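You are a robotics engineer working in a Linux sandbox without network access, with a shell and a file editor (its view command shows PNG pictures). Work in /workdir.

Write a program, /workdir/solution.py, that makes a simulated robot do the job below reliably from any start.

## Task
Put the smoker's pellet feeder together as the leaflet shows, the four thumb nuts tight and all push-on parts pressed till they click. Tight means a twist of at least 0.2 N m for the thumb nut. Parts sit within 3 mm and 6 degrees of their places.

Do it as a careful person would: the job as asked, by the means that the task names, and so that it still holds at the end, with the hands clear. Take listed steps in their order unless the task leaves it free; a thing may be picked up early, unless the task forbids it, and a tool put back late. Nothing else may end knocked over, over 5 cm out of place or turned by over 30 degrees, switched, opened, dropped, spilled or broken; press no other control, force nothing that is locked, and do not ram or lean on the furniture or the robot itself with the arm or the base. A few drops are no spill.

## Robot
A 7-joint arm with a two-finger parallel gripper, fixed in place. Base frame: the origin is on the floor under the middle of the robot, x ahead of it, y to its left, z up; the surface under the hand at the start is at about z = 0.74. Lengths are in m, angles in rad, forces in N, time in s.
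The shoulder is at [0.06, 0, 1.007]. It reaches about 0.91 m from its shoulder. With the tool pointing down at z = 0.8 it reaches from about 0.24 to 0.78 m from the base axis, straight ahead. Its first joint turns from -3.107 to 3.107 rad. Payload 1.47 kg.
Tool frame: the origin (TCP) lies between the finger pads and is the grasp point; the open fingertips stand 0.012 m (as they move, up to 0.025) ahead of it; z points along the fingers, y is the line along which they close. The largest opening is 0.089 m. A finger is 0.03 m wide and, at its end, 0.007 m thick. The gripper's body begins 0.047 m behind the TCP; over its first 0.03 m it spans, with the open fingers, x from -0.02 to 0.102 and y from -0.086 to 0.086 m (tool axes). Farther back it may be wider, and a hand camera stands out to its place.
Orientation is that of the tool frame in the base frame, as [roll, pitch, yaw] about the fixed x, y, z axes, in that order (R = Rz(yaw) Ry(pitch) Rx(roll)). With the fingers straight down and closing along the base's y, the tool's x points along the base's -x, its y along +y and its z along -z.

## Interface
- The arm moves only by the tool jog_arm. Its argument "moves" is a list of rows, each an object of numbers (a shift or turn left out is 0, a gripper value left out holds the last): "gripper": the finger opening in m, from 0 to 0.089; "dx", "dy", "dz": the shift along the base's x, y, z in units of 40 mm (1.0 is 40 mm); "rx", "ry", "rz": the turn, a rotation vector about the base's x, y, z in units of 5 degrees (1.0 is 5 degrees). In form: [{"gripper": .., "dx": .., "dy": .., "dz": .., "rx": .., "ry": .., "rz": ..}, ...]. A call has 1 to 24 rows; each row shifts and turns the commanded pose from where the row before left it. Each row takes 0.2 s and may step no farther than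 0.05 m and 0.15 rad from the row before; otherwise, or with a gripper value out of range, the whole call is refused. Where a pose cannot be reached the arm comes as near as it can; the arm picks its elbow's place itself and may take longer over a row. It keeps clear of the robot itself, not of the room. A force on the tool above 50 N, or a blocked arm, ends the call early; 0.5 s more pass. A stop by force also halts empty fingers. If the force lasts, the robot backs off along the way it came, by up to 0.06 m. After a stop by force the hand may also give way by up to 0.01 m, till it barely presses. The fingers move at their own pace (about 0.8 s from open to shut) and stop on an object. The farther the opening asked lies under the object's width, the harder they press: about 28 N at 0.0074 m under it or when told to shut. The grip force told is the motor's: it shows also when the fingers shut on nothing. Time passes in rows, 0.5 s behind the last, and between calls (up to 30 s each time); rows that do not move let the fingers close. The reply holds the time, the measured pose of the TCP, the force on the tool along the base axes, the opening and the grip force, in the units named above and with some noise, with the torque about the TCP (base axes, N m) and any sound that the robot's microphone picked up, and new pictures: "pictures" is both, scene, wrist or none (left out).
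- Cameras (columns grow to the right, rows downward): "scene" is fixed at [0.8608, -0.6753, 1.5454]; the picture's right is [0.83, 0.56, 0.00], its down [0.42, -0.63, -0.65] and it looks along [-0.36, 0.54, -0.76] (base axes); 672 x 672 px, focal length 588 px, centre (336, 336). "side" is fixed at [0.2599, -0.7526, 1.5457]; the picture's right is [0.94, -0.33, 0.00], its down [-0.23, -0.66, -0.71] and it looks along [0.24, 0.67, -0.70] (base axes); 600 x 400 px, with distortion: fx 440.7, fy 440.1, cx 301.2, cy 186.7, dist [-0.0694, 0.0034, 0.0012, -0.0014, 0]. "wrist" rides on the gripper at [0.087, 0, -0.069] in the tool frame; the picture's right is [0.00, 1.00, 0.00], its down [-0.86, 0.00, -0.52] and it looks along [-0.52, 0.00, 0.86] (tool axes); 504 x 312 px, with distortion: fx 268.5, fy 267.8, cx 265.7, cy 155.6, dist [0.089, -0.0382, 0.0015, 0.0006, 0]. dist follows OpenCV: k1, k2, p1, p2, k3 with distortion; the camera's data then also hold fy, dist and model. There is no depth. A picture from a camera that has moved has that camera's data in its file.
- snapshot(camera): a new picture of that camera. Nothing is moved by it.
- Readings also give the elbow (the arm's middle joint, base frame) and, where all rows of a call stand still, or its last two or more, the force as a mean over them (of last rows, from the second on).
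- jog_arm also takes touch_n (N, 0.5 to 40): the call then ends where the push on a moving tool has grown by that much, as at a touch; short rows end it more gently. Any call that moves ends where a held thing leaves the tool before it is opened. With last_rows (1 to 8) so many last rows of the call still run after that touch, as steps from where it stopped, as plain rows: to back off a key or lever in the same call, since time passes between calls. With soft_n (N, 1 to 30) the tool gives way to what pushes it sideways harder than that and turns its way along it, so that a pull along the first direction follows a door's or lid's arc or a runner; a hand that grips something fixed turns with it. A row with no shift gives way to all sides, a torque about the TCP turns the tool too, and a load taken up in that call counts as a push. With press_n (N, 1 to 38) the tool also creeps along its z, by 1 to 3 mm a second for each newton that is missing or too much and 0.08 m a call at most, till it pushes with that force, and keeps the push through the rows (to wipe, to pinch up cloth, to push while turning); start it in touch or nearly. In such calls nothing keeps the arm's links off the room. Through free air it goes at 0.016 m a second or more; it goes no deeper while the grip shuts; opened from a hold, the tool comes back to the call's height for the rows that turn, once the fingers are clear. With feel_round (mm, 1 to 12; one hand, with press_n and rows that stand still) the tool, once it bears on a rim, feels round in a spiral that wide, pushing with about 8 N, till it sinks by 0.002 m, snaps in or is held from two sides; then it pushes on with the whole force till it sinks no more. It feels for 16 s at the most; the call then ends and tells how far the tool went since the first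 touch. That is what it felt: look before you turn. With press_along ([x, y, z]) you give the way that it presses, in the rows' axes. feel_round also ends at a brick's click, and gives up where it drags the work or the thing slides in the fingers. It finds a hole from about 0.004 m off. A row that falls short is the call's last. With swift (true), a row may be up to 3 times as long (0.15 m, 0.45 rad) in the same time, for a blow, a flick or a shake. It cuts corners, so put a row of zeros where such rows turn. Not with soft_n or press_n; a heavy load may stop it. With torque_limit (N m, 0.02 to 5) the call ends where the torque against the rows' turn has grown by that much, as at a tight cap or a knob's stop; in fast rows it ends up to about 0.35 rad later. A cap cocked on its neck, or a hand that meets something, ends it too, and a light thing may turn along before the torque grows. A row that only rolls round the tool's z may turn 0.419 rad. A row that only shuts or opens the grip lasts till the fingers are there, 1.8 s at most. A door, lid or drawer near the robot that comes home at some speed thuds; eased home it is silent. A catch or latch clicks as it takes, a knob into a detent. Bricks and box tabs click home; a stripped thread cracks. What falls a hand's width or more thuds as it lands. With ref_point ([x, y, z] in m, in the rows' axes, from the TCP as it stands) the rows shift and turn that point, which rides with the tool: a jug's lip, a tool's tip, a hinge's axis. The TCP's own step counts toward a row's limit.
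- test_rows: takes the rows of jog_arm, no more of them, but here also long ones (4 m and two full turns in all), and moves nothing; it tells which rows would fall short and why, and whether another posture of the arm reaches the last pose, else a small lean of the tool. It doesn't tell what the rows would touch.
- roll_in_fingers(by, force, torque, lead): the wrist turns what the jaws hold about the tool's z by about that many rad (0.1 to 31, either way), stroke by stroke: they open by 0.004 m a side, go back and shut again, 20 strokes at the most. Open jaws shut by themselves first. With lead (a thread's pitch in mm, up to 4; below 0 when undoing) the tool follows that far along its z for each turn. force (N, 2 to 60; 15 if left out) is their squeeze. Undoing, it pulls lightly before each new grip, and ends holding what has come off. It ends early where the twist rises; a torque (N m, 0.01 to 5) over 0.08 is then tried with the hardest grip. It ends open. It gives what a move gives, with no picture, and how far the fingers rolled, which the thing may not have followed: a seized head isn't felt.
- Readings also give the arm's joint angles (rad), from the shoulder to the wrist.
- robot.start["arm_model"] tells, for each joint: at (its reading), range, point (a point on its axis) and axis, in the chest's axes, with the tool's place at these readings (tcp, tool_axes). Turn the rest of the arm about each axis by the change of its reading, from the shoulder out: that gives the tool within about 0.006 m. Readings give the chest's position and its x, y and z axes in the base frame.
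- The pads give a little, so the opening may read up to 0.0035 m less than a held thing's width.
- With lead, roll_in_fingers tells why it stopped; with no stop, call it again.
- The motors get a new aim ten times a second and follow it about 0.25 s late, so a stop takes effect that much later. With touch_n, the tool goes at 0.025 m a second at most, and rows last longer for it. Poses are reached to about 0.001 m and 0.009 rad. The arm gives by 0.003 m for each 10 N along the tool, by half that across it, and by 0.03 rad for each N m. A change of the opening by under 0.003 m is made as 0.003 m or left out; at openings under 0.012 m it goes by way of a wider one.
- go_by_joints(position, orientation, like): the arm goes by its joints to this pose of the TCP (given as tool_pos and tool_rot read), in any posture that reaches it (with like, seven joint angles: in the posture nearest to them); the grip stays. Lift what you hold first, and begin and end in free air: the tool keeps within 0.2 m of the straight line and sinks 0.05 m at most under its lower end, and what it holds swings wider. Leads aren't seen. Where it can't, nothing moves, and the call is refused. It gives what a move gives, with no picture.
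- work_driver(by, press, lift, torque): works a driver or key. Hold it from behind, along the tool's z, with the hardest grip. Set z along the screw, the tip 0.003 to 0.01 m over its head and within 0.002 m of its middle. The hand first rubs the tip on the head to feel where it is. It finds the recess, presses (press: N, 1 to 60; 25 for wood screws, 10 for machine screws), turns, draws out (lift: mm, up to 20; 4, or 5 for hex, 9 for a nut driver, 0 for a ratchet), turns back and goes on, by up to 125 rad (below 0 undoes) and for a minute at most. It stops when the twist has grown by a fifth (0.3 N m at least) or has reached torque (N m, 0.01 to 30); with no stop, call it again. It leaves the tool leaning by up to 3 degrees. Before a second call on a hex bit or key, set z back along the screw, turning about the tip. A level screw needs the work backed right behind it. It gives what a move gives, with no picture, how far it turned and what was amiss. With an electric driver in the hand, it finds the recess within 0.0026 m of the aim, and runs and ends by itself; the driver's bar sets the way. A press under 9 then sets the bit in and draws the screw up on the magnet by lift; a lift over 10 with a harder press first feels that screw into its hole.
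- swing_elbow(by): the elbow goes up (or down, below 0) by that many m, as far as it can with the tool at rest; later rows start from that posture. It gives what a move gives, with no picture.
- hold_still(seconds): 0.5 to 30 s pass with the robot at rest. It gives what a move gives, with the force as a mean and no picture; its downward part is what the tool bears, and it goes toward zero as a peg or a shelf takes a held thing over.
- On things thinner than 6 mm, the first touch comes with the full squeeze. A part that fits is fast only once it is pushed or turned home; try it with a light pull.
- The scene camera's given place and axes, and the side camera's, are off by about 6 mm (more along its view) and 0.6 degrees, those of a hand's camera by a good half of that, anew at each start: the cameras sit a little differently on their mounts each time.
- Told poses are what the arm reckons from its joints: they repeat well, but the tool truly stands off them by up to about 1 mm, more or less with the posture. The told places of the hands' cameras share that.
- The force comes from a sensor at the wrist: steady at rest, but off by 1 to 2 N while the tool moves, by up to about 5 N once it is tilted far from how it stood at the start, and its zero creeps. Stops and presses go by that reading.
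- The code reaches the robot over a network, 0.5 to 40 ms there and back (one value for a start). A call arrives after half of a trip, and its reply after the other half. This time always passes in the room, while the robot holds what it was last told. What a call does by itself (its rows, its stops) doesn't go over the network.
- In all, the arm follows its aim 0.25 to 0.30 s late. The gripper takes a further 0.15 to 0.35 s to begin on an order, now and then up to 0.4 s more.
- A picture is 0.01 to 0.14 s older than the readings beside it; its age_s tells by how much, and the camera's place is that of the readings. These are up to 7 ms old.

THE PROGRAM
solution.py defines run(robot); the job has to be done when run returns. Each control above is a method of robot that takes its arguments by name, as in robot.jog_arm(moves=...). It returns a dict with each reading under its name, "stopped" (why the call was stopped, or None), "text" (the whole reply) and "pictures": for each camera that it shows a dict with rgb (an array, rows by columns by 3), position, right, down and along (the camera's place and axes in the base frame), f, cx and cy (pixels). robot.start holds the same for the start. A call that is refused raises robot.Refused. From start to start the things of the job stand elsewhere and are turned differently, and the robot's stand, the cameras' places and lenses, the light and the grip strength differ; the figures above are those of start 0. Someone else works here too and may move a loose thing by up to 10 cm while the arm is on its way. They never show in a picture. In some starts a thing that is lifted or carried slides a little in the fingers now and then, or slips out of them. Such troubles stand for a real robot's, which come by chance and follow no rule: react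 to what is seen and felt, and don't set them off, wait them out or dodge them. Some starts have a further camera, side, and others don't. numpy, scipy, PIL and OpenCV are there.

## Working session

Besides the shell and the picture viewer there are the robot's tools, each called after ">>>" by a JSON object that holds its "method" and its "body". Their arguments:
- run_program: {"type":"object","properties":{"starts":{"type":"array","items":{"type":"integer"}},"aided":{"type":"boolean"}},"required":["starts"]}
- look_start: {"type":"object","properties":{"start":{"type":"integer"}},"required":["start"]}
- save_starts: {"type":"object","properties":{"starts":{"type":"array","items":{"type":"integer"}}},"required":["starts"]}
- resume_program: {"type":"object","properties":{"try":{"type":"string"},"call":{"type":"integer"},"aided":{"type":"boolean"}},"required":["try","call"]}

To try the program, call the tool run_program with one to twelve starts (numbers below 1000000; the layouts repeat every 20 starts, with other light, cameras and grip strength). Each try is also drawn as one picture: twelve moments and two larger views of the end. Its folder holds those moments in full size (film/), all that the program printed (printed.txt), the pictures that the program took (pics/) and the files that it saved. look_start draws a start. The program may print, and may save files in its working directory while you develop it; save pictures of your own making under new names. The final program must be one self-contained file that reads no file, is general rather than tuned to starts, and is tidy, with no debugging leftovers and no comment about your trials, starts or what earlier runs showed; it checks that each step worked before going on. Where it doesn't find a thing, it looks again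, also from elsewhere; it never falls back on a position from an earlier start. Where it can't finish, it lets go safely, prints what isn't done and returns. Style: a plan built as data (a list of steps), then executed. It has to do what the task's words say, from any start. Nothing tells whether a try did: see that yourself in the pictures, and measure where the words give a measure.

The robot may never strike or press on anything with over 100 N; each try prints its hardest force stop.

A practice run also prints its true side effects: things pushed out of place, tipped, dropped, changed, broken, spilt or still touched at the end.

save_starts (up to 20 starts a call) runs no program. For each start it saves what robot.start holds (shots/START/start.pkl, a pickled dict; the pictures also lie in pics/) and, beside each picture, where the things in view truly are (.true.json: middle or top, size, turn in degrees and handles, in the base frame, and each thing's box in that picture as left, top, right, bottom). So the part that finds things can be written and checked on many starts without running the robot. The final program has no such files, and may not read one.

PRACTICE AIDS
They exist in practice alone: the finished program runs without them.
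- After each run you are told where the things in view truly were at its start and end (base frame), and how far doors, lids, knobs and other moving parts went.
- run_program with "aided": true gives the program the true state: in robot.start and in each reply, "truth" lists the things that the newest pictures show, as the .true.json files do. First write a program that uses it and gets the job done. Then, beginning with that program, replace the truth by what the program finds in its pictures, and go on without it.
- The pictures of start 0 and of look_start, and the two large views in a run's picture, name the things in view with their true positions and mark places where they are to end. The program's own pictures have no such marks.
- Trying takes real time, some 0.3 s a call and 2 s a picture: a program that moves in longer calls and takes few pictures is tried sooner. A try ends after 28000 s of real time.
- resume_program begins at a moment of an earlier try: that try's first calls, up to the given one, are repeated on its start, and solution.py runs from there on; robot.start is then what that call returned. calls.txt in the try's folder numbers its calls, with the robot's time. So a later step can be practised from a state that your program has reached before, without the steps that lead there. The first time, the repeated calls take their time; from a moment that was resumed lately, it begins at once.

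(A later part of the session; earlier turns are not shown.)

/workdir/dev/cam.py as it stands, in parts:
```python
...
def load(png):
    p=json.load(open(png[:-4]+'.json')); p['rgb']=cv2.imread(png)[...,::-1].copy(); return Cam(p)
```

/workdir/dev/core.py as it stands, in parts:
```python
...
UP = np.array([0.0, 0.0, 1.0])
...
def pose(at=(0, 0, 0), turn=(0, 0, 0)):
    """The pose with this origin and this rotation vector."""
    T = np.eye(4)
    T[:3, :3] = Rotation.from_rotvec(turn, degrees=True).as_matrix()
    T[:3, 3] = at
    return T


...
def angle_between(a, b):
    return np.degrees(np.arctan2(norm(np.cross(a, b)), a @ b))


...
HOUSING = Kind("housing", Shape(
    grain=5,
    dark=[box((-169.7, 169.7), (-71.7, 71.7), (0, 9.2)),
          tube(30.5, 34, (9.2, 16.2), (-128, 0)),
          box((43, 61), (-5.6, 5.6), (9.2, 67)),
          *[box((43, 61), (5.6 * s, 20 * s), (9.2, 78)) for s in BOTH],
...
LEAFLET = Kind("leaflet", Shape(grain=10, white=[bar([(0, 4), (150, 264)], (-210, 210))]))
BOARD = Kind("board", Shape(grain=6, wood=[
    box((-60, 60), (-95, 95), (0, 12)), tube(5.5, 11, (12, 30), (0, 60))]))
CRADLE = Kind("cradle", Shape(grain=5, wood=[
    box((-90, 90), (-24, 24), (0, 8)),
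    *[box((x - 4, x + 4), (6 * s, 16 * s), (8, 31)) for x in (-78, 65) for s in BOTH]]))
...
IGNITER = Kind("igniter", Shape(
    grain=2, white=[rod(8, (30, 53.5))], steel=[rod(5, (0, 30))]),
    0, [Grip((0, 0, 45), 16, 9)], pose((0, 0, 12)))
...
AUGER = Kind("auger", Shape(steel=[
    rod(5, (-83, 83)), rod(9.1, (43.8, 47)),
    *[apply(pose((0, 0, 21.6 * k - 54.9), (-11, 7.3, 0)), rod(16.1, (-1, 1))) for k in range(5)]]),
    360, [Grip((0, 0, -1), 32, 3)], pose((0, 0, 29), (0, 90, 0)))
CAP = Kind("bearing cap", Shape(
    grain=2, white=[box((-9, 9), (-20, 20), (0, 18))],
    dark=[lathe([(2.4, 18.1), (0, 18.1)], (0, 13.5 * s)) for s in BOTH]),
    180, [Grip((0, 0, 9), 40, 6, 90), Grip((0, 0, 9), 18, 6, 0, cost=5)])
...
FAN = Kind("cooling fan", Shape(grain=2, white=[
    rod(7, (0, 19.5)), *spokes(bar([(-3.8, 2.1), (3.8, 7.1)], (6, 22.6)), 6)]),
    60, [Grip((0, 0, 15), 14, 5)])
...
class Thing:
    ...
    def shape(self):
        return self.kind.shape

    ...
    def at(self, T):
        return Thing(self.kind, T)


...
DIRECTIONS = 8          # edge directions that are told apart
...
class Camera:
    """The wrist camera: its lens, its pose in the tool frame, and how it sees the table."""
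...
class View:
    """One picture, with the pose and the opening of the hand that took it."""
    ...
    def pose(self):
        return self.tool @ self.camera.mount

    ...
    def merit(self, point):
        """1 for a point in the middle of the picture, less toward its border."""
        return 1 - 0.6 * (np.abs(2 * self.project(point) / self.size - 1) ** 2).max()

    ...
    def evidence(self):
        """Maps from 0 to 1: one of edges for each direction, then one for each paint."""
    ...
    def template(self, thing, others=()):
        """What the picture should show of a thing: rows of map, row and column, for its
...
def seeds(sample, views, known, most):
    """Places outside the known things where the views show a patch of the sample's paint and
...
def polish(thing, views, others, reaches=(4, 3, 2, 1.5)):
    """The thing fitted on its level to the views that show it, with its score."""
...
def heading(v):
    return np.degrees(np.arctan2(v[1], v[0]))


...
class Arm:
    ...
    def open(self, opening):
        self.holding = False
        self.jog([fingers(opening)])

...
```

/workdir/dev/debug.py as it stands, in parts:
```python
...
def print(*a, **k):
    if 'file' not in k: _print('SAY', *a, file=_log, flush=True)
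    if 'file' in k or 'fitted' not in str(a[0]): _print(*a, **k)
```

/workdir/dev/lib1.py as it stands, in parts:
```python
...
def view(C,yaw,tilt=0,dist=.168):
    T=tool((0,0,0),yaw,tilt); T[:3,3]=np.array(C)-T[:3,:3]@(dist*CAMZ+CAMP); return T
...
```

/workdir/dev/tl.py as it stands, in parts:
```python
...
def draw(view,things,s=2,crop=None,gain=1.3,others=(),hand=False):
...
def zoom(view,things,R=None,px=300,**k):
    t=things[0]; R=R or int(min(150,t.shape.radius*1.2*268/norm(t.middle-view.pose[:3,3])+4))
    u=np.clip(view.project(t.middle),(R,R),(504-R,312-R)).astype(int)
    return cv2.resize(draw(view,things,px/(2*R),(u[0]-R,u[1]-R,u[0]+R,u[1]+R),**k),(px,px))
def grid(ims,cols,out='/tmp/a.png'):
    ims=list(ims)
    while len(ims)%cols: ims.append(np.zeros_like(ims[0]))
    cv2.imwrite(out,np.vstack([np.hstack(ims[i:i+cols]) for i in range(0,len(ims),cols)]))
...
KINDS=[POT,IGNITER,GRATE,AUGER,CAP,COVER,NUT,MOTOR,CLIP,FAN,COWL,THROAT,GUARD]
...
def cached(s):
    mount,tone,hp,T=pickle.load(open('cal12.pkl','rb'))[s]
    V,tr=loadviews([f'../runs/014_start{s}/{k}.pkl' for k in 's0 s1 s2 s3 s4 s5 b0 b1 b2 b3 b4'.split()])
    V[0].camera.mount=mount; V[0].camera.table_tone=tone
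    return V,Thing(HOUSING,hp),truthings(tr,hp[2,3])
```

```bash
cd /workdir; tail -n 75 runs/015_start0/log.txt | cut -c1-170; for k in 0 1 2 3; do echo == $k; grep -v '^   ' runs/015_start$k/log.txt | grep -v '^  look' | grep -v '^found' | cut -c1-110 | grep -E 'swing|SAY|STEP|confirmed|gap' | tr '\n' ';' | cut -c1-1800; echo; done
```

```text
   #230 376.1 [716.4 232.5 802.6] y263.1 l0.2 F [0.0, 0.0, -1.0] Mz 0.0 w45.2  
 took trough cover [716.5 232.6 741.7] y-97.0 t0.0 s0.70 hold [-0.37 -0.03 31.71]
   #231 377.3 [709.7 230.6 912.4] y263.1 l0.2 F [-0.1, -0.1, -1.3] Mz 0.0 w45.2  
   #232 379.9 [569.6  18.5 913.1] y270.4 l0.6 F [0.0, 0.2, -1.2] Mz 0.0 w45.2  
  look 57
 slide [0.12 0.   0.  ] [ 0.    0.14 -0.  ]
 seat [570.    17.7  808.33] housing [570.01  -0.3  740.33] -89.97
   #234 381.9 [569.8  18.3 862.2] y270.4 l0.6 F [-0.1, 0.1, -0.4] Mz 0.0 w45.2  
  look 58
 slide [-0.05  0.    0.09] [-0.    0.18 -0.  ]
 seat [570.06  17.57 808.33] housing [570.11  -0.43 740.33] -89.83
   align [-0.37 -0.03 31.71]
   #236 383.7 [569.8  18.5 859.9] y270.4 l0.6 F [0.1, 0.3, -0.8] Mz 0.0 w45.2  
   #237 384.9 [569.8  18.5 860. ] y270.4 l0.6 F [0.1, 0.2, -0.6] Mz 0.0 w45.2  
   #238 386.1 [570.5  17.7 860.5] y270.4 l0.6 F [0.2, -0.1, -0.7] Mz 0.01 w45.2  
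   #239 387.3 [570.3  18.4 859.8] y270.5 l0.6 F [0.2, -0.4, -0.8] Mz 0.01 w45.2  
 gap 19.8 off [-0.05  0.23]
   feel [ -0.36  -0.01 -23.87] 3
   #240 390.9 [570.8  18.6 841.3] y270.5 l0.2 F [0.1, 0.2, 0.9] Mz 0.03 w45.2 stopped in row 15: the force on the tool changed by as much  
 gap 1.3 off [0.67 0.56]
   feel [-0.59 -0.02 -5.5 ] 5
   #241 392.2 [570.5  18.4 841.2] y270.5 l0.2 F [0.2, 0.0, 0.5] Mz 0.01 w44.9 stopped in row 4: the force on the tool changed by as much a 
   open 53.6
   #242 393.4 [570.5  18.4 841.2] y270.5 l0.3 F [0.4, -0.3, 0.3] Mz 0.01 w53.5  
   #243 395.2 [570.   18.3 885.7] y270.5 l0.2 F [-0.2, 0.4, 0.4] Mz 0.0 w53.5  
  look 59
 confirmed trough cover [570.2  17.8 808.3] y-89.6 t0.0 s0.74 [0.18 0.27]
SAY trough cover: fitted
STEP thumb nut cpu 98
   #245 396.6 [570.   17.8 902.3] y270.5 l0.5 F [0.2, -0.5, 0.8] Mz 0.0 w53.5  
   open 40
   #246 397.8 [570.3  18.1 902.4] y270.6 l0.6 F [-0.3, -0.2, 0.2] Mz 0.0 w39.6  
   #247 402.6 [ 490.4 -418.6  904.9] y135.2 l0.2 F [-0.1, -0.3, 0.6] Mz 0.0 w39.6  
  look 60
   #249 404.3 [ 490.  -419.4  854.8] y135.2 l0.2 F [-0.1, 0.2, 0.4] Mz 0.01 w39.6  
  look 61
 approach thumb nut [ 491.7 -419.3  752.3] y15.7 t0.0 s0.82 cost 9.2
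   align
   #251 406.0 [ 490.2 -419.3  839.7] y134.8 l0.1 F [0.3, 0.2, 0.4] Mz 0.01 w39.6  
   #252 407.2 [ 491.7 -419.5  839.9] y134.7 l0.1 F [0.0, 0.0, 0.2] Mz 0.0 w39.6  
   feel [ -0.   0. -35.] 6
   #253 409.6 [ 491.4 -418.9  804.8] y134.8 l0.1 F [0.0, -0.3, 0.7] Mz 0.01 w39.6  
   #254 410.6 [ 491.3 -419.   804.9] y134.8 l0.1 F [-0.3, -0.2, 0.9] Mz 0.01 w39.6  
   shut
   #255 411.9 [ 491.3 -419.   804.9] y134.8 l0.1 F [-0.2, -0.4, 0.5] Mz 0.01 w26.1  
  look 62
   #257 413.5 [ 491.5 -419.3  835.1] y134.8 l0.1 F [0.2, 0.1, -0.2] Mz 0.0 w26.1  
 took thumb nut [ 491.7 -419.3  752.5] y14.1 t0.0 s0.70 hold [ 0.61 -0.03 52.4 ]
   #258 414.7 [ 491.4 -419.8  932.6] y134.8 l0.3 F [-0.1, -0.4, -0.6] Mz 0.01 w26.1  
   #259 418.3 [531.8  57.6 932.7] y180.9 l0.4 F [0.4, -0.2, 0.2] Mz 0.01 w26.1  
  look 63
 slide [-0.39  0.    0.4 ] [-0.   -0.07 -0.  ]
 seat [534.54  58.01 810.33] housing [570.5   -0.02 740.33] -90.04
   #261 420.5 [532.3  58.7 882.1] y180.9 l0.4 F [0.1, -0.1, -0.1] Mz 0.01 w26.1  
  look 64
 slide [-0.4   0.    0.39] [ 0.   -0.18 -0.  ]
 seat [534.46  58.1  810.33] housing [570.45   0.09 740.33] -90.01
   align [ 0.61 -0.03 52.4 ]
   #263 422.4 [532.   58.5 879.9] y180.9 l0.4 F [0.6, 0.0, -0.1] Mz 0.01 w26.1  
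   #264 423.4 [532.   58.5 879.9] y180.9 l0.4 F [0.6, -0.1, -0.2] Mz 0.01 w26.1  
   #265 424.6 [534.3  57.4 879.6] y180.9 l0.4 F [0.3, -0.1, -0.3] Mz 0.01 w26.1  
   #266 425.8 [533.9  58.  880.7] y180.9 l0.4 F [-0.2, -0.1, 0.0] Mz 0.01 w26.1  
   #267 427.0 [533.9  58.  880.6] y180.9 l0.4 F [0.0, -0.2, 0.3] Mz 0.0 w26.1  
   #268 428.2 [534.4  57.3 880.4] y180.9 l0.4 F [0.2, 0.1, 0.1] Mz 0.01 w26.1  
 gap 17.7 off [ 0.28 -0.47]
   feel [ -0.35  -0.04 -21.77] 3
   #269 430.5 [533.9  57.6 870.1] y180.9 l0.5 F [-0.2, -0.1, 0.4] Mz 0.02 w26.1 stopped in row 8: the force on the tool changed by as much a 
 gap 7.4 off [-0.32 -0.22]
 gap 7.4 off [-0.32 -0.22]
   open 33
   #270 432.2 [534.6  58.2 870.1] y180.9 l0.5 F [0.0, -0.1, 0.6] Mz 0.01 w32.7  
 swing [180.92 180.92]
   align
   #271 433.4 [534.5  58.3 870.1] y180.9 l0.2 F [0.3, -0.4, 0.2] Mz 0.01 w32.7  
   #272 434.6 [534.6  57.9 870.1] y180.9 l0.3 F [-2.1, -2.1, 1.1] Mz 0.0 w26.1  
== 0
STEP fire pot cpu 56; gap 12.0 off [0.49 0.57]; gap 0.4 off [0.07 0.23]; confirmed fire pot [570.2 127.9 749.3] y30.0 t0.0 s0.78 [0.22 0.23];SAY fire pot: fitted;STEP igniter cpu 61;SAY igniter: the fingers didn't close on it rightly;STEP burn grate cpu 62; gap 42.7 off [ 0.06 -0.2 ]; gap -0.6 off [0.2  0.42]; confirmed burn grate [571.6 129.  752.3] y-0.2 t0.0 s0.53 [0.87 0.71];SAY burn grate: fitted;STEP auger cpu 64;SAY auger: it isn't to be seen;STEP bearing cap cpu 92; gap 11.2 off [-0.59 -0.35]; gap 0.2 off [-0.19 -0.35]; confirmed bearing cap [570.  -52.2 818.3] y89.3 t0.0 s0.84 [-0.11  0.14];SAY bearing cap: fitted;STEP trough cover cpu 94; gap 19.8 off [-0.05  0.23]; gap 1.3 off [0.67 0.56]; confirmed trough cover [570.2  17.8 808.3] y-89.6 t0.0 s0.74 [0.18 0.27];SAY trough cover: fitted;STEP thumb nut cpu 98; gap 17.7 off [ 0.28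 -0.47]; gap 7.4 off [-0.32 -0.22]; gap 7.4 off [-0.32 -0.22]; swing [180.92 180.92];

== 1
STEP fire pot cpu 56; gap 10.9 off [-0.15  0.62]; gap 0.6 off [-0.05  1.02]; confirmed fire pot [570.1 128.5 748.7] y30.0 t0.0 s0.77 [0.21 0.5 ];SAY fire pot: fitted;STEP igniter cpu 58;SAY igniter: it doesn't stay in its place;STEP burn grate cpu 72; gap 43.2 off [0.1  0.22]; gap -0.4 off [0.72 0.37]; confirmed burn grate [570.9 129.1 751.7] y-45.3 t0.0 s0.53 [0.65 0.23];SAY burn grate: fitted;STEP auger cpu 74;SAY auger: the hand can't get at it;STEP bearing cap cpu 74; gap 11.4 off [0.61 0.11]; gap 0.6 off [0.11 0.01]; confirmed bearing cap [570.  -51.8 817.7] y89.9 t0.0 s0.85 [-0.07  0.08];SAY bearing cap: fitted;STEP trough cover cpu 76; gap 19.8 off [ 0.16 -0.72]; gap 1.7 off [-0.24  0.08]; confirmed trough cover [570.1  17.6 807.7] y-89.7 t0.0 s0.74 [-0.09 -0.26];SAY trough cover: fitted;STEP thumb nut cpu 80; gap 17.7 off [-0.45 -0.42]; gap 7.3 off [0.45 0.08]; gap 7.3 off [0.45 0.08]; swing [186.24 186.24];

== 2
STEP fire pot cpu 56; gap 10.6 off [-0.24  0.29]; gap 0.6 off [-0.14 -0.21]; confirmed fire pot [570.3 127.3 748.6] y0.6 t0.0 s0.77 [ 0.29 -0.54];SAY fire pot: fitted;STEP igniter cpu 58;SAY igniter: the fingers didn't close on it rightly;STEP burn grate cpu 59; gap 43.4 off [ 0.   -0.83]; gap -1.0 off [0.2  0.07]; confirmed burn grate [571.6 127.7 751.6] y-44.9 t0.0 s0.60 [0.98 0.27];SAY burn grate: fitted;STEP auger cpu 64;SAY auger: the hand can't get at it;STEP bearing cap cpu 77; gap 11.4 off [0.37 0.27]; gap 6.2 off [ 0.57 -0.19]; gap 6.2 off [ 0.57 -0.19]; gap 0.5 off [-0.23 -0.59]; confirmed bearing cap [570.  -52.2 817.6] y90.0 t0.0 s0.86 [ 0.1  -0.09];SAY bearing cap: fitted;STEP trough cover cpu 79; gap 20.0 off [0.09 0.14]; gap 0.7 off [0.79 0.44]; confirmed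 trough cover [570.6  17.9 807.6] y-89.7 t0.0 s0.74 [0.66 0.25];SAY trough cover: fitted;STEP thumb nut cpu 83; gap 17.9 off [0.52 0.5 ]; gap 7.3 off [0.02 0.1 ]; gap 7.3 off [0.02 0.1 ]; swing [186.07 186.07];

== 3
STEP fire pot cpu 56; gap 11.0 off [-0.11 -0.28]; gap 1.4 off [-0.21 -0.38]; confirmed fire pot [570.9 128.2 749.4] y44.2 t0.0 s0.75 [ 0.28 -0.14];SAY fire pot: fitted;STEP igniter cpu 58;SAY igniter: the fingers didn't close on it rightly;STEP burn grate cpu 64; gap 42.4 off [0.24 0.09]; gap -0.6 off [ 0.85 -0.15]; confirmed burn grate [572.  127.9 752.4] y-46.3 t0.0 s0.54 [ 1.11 -0.36];SAY burn grate: fitted;STEP auger cpu 67;SAY auger: it isn't to be seen;STEP bearing cap cpu 96; gap 11.2 off [0.39 0.05]; gap 0.9 off [ 0.31 -0.32]; confirmed bearing cap [570.6 -51.8 818.4] y90.1 t0.0 s0.76 [ 0.4  -0.04];SAY bearing cap: fitted;STEP trough cover cpu 98; gap 20.2 off [-0.05  0.08]; gap 1.0 off [0.41 0.45]; confirmed trough cover [571.2  18.3 808.4] y-89.9 t0.0 s0.73 [0.41 0.  ];SAY trough cover: fitted;STEP thumb nut cpu 103; gap 17.5 off [-0.29 -0.03]; gap 7.5 off [-0.31 -0.23]; gap 7.5 off [-0.31 -0.23]; swing [171.01 171.01];
```

```bash
cd /workdir/dev; cat >> tl.py <<'E'
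ALL={k.name:k for k in KINDS+[HOUSING,LEAFLET,BOARD,CRADLE]}
class Snap: pass
def snap(run,n,cam=None):
    d=pickle.load(open(f'/workdir/runs/{run}/v{n:03d}.pkl','rb')); s=Snap()
    if cam is None: cam=Camera.__new__(Camera); vars(cam).update(d['camera'])
    s.cam=cam; s.view=View(cam,d['rgb'],d['tool'],d['opening']); s.d=d
    mk=lambda t: Thing(ALL[t[0]],*t[1:])
    s.assembly,s.fixtures,s.loose=([mk(t) for t in d[k]] for k in ('assembly','fixtures','loose'))
    s.things=s.assembly+s.fixtures+s.loose; s.table=d['table']
    s.part=d['part'] and mk(d['part'])
    s.held=s.part.at(d['tool']@d['grasp']['hold']) if d['holding'] and s.part and d['grasp'] else None
    return s
def snaps(run,ns):
    last=snap(run,ns[-1]); return [snap(run,n,last.cam) for n in ns]
def desc(T): return '%s %s y%.1f t%.1f s%.2f' % (T.kind.name, T.pose[:3, 3].round(1), heading(T.pose[:3, 0]), angle_between(T.pose[:3, 2], UP), T.score)
E
cd ..; for k in 0 1 2 3; do echo == $k; grep -E '^found' runs/015_start$k/log.txt | grep -E 'ign|aug|board|cradle'; awk '/STEP igniter/,/SAY igniter/' runs/015_start$k/log.txt | grep -v '^   ' | tr '\n' ';'; echo;  awk '/STEP auger/,/SAY auger/' runs/015_start$k/log.txt | grep -v '^   '| tr '\n' ';'; echo; done
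```

```text
== 0
found board [ 498.4 -389.8  740.3] y-94.2 t0.0 s0.45
found cradle [110.5 518.1 740.3] y180.0 t0.0 s0.00
found auger [110.5 518.1 769.3] y180.0 t90.0 s0.45
found igniter [ 558.4 -393.8  752.3] y-100.8 t0.0 s0.70
STEP igniter cpu 61;  look 26;  look 27; approach igniter [ 558.9 -394.5  752.3] y-101.0 t0.0 s0.70 cost 6.9;  look 28;SAY igniter: the fingers didn't close on it rightly;
STEP auger cpu 64;  look 35; search auger;  look 36;  look 37;  look 38;  look 39;  look 40;  look 41;  look 42;  look 43;  look 44;  look 45;  look 46;  look 47;SAY auger: it isn't to be seen;
== 1
found board [ 585.2 -359.5  739.7] y-88.7 t0.0 s0.40
found cradle [591.8 750.  739.7] y179.9 t0.0 s0.00
found auger [591.8 750.  768.7] y179.9 t90.0 s0.47
STEP igniter cpu 58; search igniter;  look 22;  look 23;  look 24;  look 25;  look 26;  look 27;  look 28;  look 29;  look 30;  look 31; search -> igniter [785.4 -93.1 739.7] y-3.2 t0.0 s0.58;  look 32;  look 33;  look 34; search igniter;  look 35;  look 36; search -> igniter [822.5 -34.9 739.7] y-1.1 t0.0 s0.60;  look 37;  look 38; search igniter;  look 39;  look 40; search -> igniter [802.5 -93.2 739.7] y-2.8 t0.0 s0.59;  look 41; search igniter;  look 42;  look 43; search -> igniter [807.1 -35.  751.7] y-2.6 t0.0 s0.53;  look 44;SAY igniter: it doesn't stay in its place;
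STEP auger cpu 74;SAY auger: the hand can't get at it;
== 2
found board [ 459.4 -383.   739.6] y-118.0 t0.0 s0.46
found igniter [ 512.7 -410.9  751.6] y-115.8 t0.0 s0.68
STEP igniter cpu 58;  look 22;  look 23; approach igniter [ 513.3 -411.4  751.6] y-115.8 t0.0 s0.68 cost 6.9;  look 24;SAY igniter: the fingers didn't close on it rightly;
STEP auger cpu 64; search auger;  look 36;  look 37;  look 38;  look 39;  look 40;  look 41;  look 42;  look 43;  look 44;  look 45; search -> auger [596.6 740.1 780.6] y-179.7 t90.0 s0.51;SAY auger: the hand can't get at it;
== 3
found board [ 543.9 -406.5  740.4] y-106.5 t0.0 s0.46
found cradle [839.4 -93.5 740.4] y115.2 t0.0 s0.00
found auger [839.4 -93.5 769.4] y115.2 t90.0 s0.47
found igniter [ 600.8 -423.   752.4] y-109.9 t0.0 s0.50
STEP igniter cpu 58;  look 22;  look 23; search igniter;  look 24;  look 25; search -> igniter [ 600.8 -423.4  752.4] y-11.1 t0.0 s0.69;  look 26;  look 27; search igniter;  look 28;  look 29; search -> igniter [ 600.6 -423.3  752.4] y-0.9 t0.0 s0.69;  look 30;  look 31; approach igniter [ 600.7 -423.7  752.4] y-0.9 t0.0 s0.69 cost 7.2;  look 32;SAY igniter: the fingers didn't close on it rightly;
STEP auger cpu 67;  look 39; search auger;  look 40;  look 41;  look 42;  look 43;  look 44;  look 45;  look 46;  look 47;  look 48;  look 49;  look 50;  look 51;SAY auger: it isn't to be seen;
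```

```bash
cd /workdir/dev; export OMP_NUM_THREADS=1; cat > /tmp/v.py <<'E'
from tl import *
ims=[]
for run,ns in (('015_start0',(26,27,28)),('015_start2',(22,23,24)),('015_start3',(22,23,32))):
    for n in ns:
        s=snap(run,n); ig=[t for t in s.loose if t.kind is IGNITER][0]
        o=[t for t in s.things if t is not ig]
        p=polish(ig,[s.view],o,(3,2,1.5)); print(run,n,desc(p),[round(float(s.view.evidence()[tuple(r.T)].mean()),2) for r in s.view.template(p,o)],[len(r) for r in s.view.template(p,o)])
        ims.append(zoom(s.view,[ig]+[t for t in s.fixtures if t.kind is BOARD],R=70,px=400,hand=True,gain=1))
grid(ims,3)
E
PYTHONPATH=. python3 /tmp/v.py
```

```text
Traceback (most recent call last):
  File "/tmp/v.py", line 1, in <module>
    from tl import *
  File "/workdir/dev/tl.py", line 1, in <module>
    from core import *
  File "/workdir/dev/core.py", line 9, in <module>
    import cv2
ModuleNotFoundError: No module named 'cv2'
```

View /tmp/a.png

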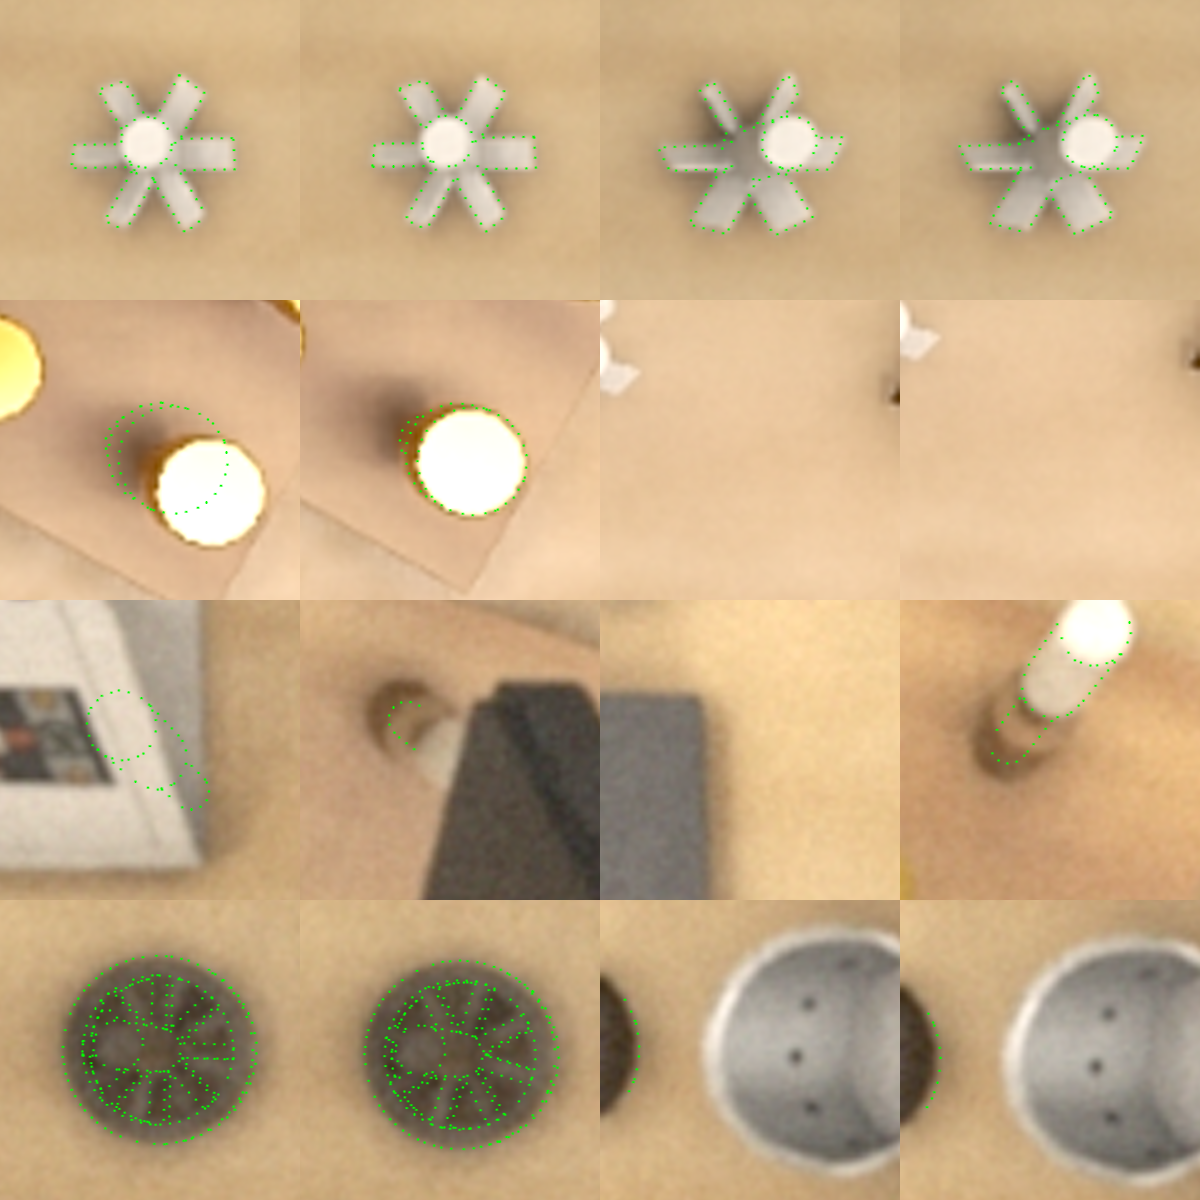

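```bash
cd /workdir/dev; cat > r <<'E'
#!/bin/bash
export OMP_NUM_THREADS=1 OPENBLAS_NUM_THREADS=1 PYTHONPATH=/workdir/dev:$PYTHONPATH
cd /workdir/dev; timeout ${T:-550} python3 "$@"
E
chmod +x r; ./r /tmp/v.py
```

```text
015_start0 26 igniter [ 558.8 -394.5  752.3] y-101.8 t0.0 s0.66 [0.88, 0.63] [58, 90]
015_start0 27 igniter [ 558.9 -394.5  752.3] y-104.5 t0.0 s0.65 [0.82, 0.63] [76, 87]
015_start0 28 igniter [ 558.6 -394.5  752.3] y-102.5 t0.0 s0.34 [0.54, 0.24] [56, 88]
015_start2 22 igniter [ 513.2 -411.3  751.6] y-113.1 t0.0 s0.64 [0.9, 0.58] [60, 93]
015_start2 23 igniter [ 513.3 -411.4  751.6] y-112.7 t0.0 s0.63 [0.86, 0.56] [78, 95]
015_start2 24 igniter [ 513.5 -411.   751.5] y-114.1 t0.0 s0.34 [0.62, 0.21] [57, 93]
015_start3 22 igniter [ 600.9 -424.   752.4] y-107.5 t0.0 s0.59 [0.85, 0.51] [62, 95]
015_start3 23 igniter [ 600.7 -423.7  752.4] y-109.9 t0.0 s0.48 [0.74, 0.36] [84, 99]
015_start3 32 igniter [ 600.6 -423.9  752.4] y-1.7 t0.0 s0.23 [0.62, 0.08] [60, 100]
```

View /tmp/a.png

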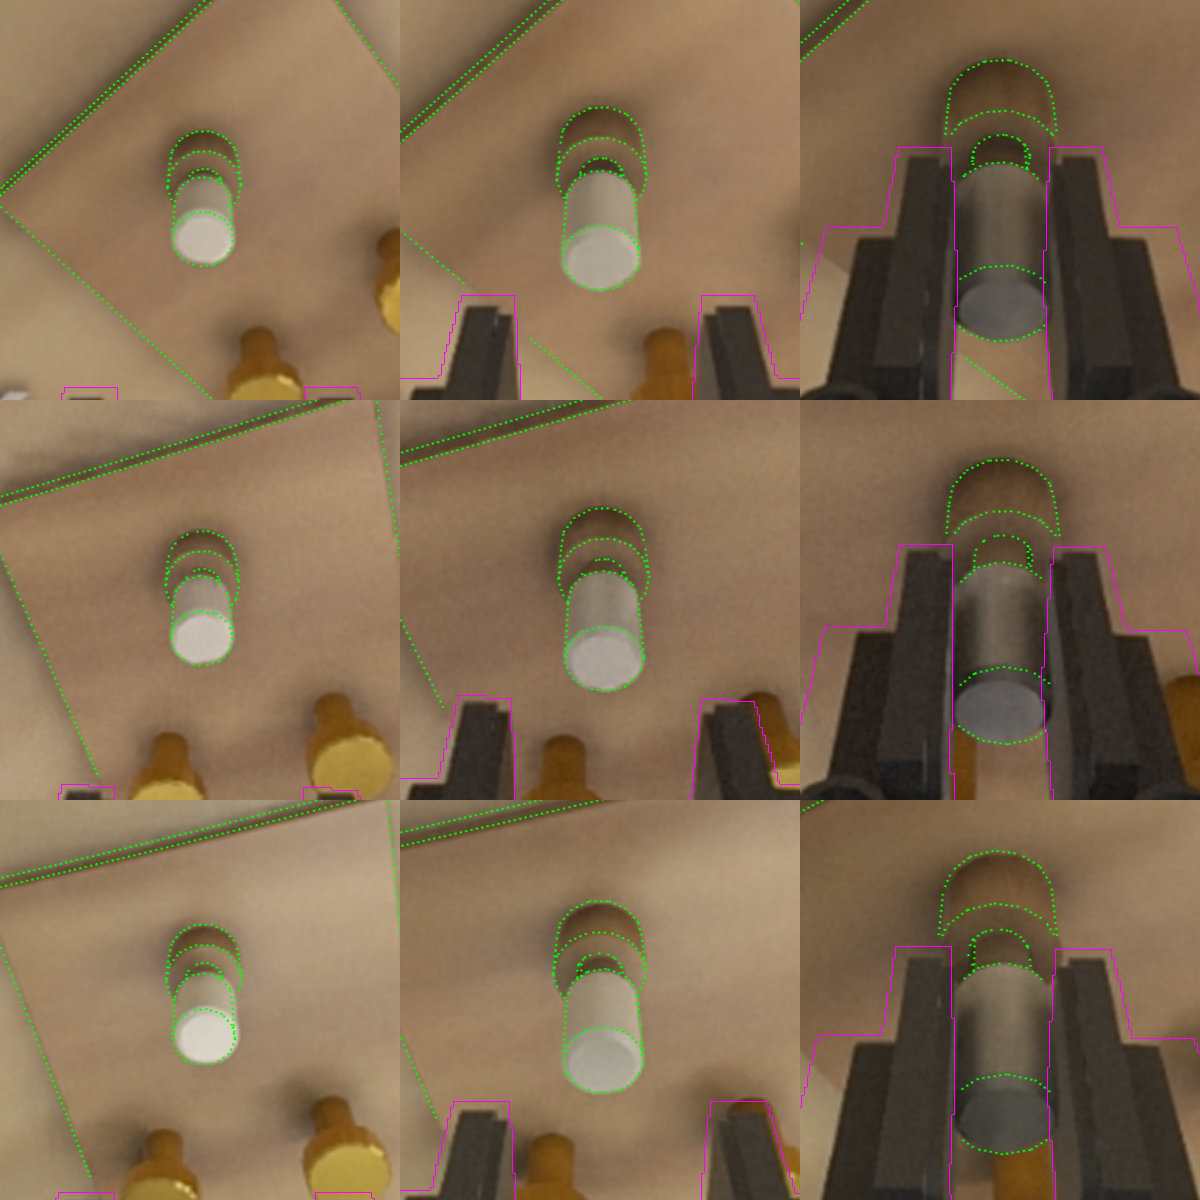

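```bash
cd /workdir/dev; cat > /tmp/v.py <<'E'
from tl import *
import json
ims=[]
for k in range(4):
    run=f'015_start{k}'
    S=snaps(run,list(range(1,11))+[16]); V=[s.view for s in S[:10]]; s=S[-1]
    tr=[t for t in cached(k)[2] if t.kind is AUGER][0]
    known=[t for t in s.things if t.kind not in (AUGER,CRADLE,CAP,FAN,IGNITER)]
    p=polish(tr,V,known); print(run,desc(tr),desc(p))
    sm=Thing(AUGER,pose((0,0,740))@AUGER.stand)
    print([ (q.round()[:2].tolist()) for q,v in seeds(sm,V,known,12)])
    for v in sorted(V,key=lambda v:-v.merit(tr.middle))[:3]:
        print('   ',[round(float(v.evidence()[tuple(r.T)].mean()),2) for r in v.template(p,known)])
    v=max(V,key=lambda v:v.merit(tr.middle))
    ims.append(draw(v,[p],s=1.2,gain=1)); ims.append(cv2.resize(cv2.cvtColor((v.evidence()[DIRECTIONS+3]*255).astype(np.uint8),8),ims[-1].shape[1::-1]))
grid(ims,2)
E
./r /tmp/v.py
```

```text
015_start0 auger [707.   37.  768.9] y-105.0 t90.0 s0.00 auger [706.9  37.9 768.9] y-105.2 t90.0 s0.64
[[139.0, -482.0], [622.0, -676.0], [117.0, 485.0], [248.0, 669.0], [448.0, -679.0], [595.0, 707.0], [515.0, 784.0], [386.0, 685.0], [274.0, -659.0], [171.0, -304.0], [172.0, 300.0], [932.0, -201.0]]
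    [0.67, 0.79]
    [0.58, 0.4]
    [0.64, 0.52]
015_start1 auger [719. -12. 768.] y-90.0 t90.0 s0.00 auger [718.8 -11.  768. ] y-90.2 t90.0 s0.61
[[891.0, -72.0], [869.0, 259.0], [143.0, -481.0], [123.0, 489.0], [614.0, -674.0], [591.0, 699.0], [451.0, -676.0], [245.0, 670.0], [406.0, 690.0], [857.0, 133.0], [847.0, 49.0], [945.0, 82.0]]
    [0.61, 0.75]
    [0.65, 0.48]
    [0.58, 0.68]
015_start2 auger [738.   -1.  768.2] y-88.0 t90.0 s0.00 auger [737.8  -0.4 768.2] y-88.3 t90.0 s0.58
[[848.0, 172.0], [145.0, -483.0], [616.0, -676.0], [906.0, -156.0], [603.0, 693.0], [930.0, -228.0], [462.0, -677.0], [75.0, 461.0], [386.0, 686.0], [239.0, 670.0], [930.0, 279.0], [953.0, 93.0]]
    [0.66, 0.75]
    [0.59, 0.54]
    [0.55, 0.49]
015_start3 auger [684.  -20.  768.5] y-91.0 t90.0 s0.00 auger [684.7 -18.7 768.5] y-90.9 t90.0 s0.56
[[873.0, 185.0], [893.0, -144.0], [144.0, -480.0], [927.0, -218.0], [97.0, 475.0], [587.0, 699.0], [873.0, 110.0], [249.0, 671.0], [450.0, -676.0], [958.0, 93.0], [399.0, 692.0], [968.0, -46.0]]
    [0.64, 0.68]
    [0.48, 0.3]
    [0.57, 0.58]
```

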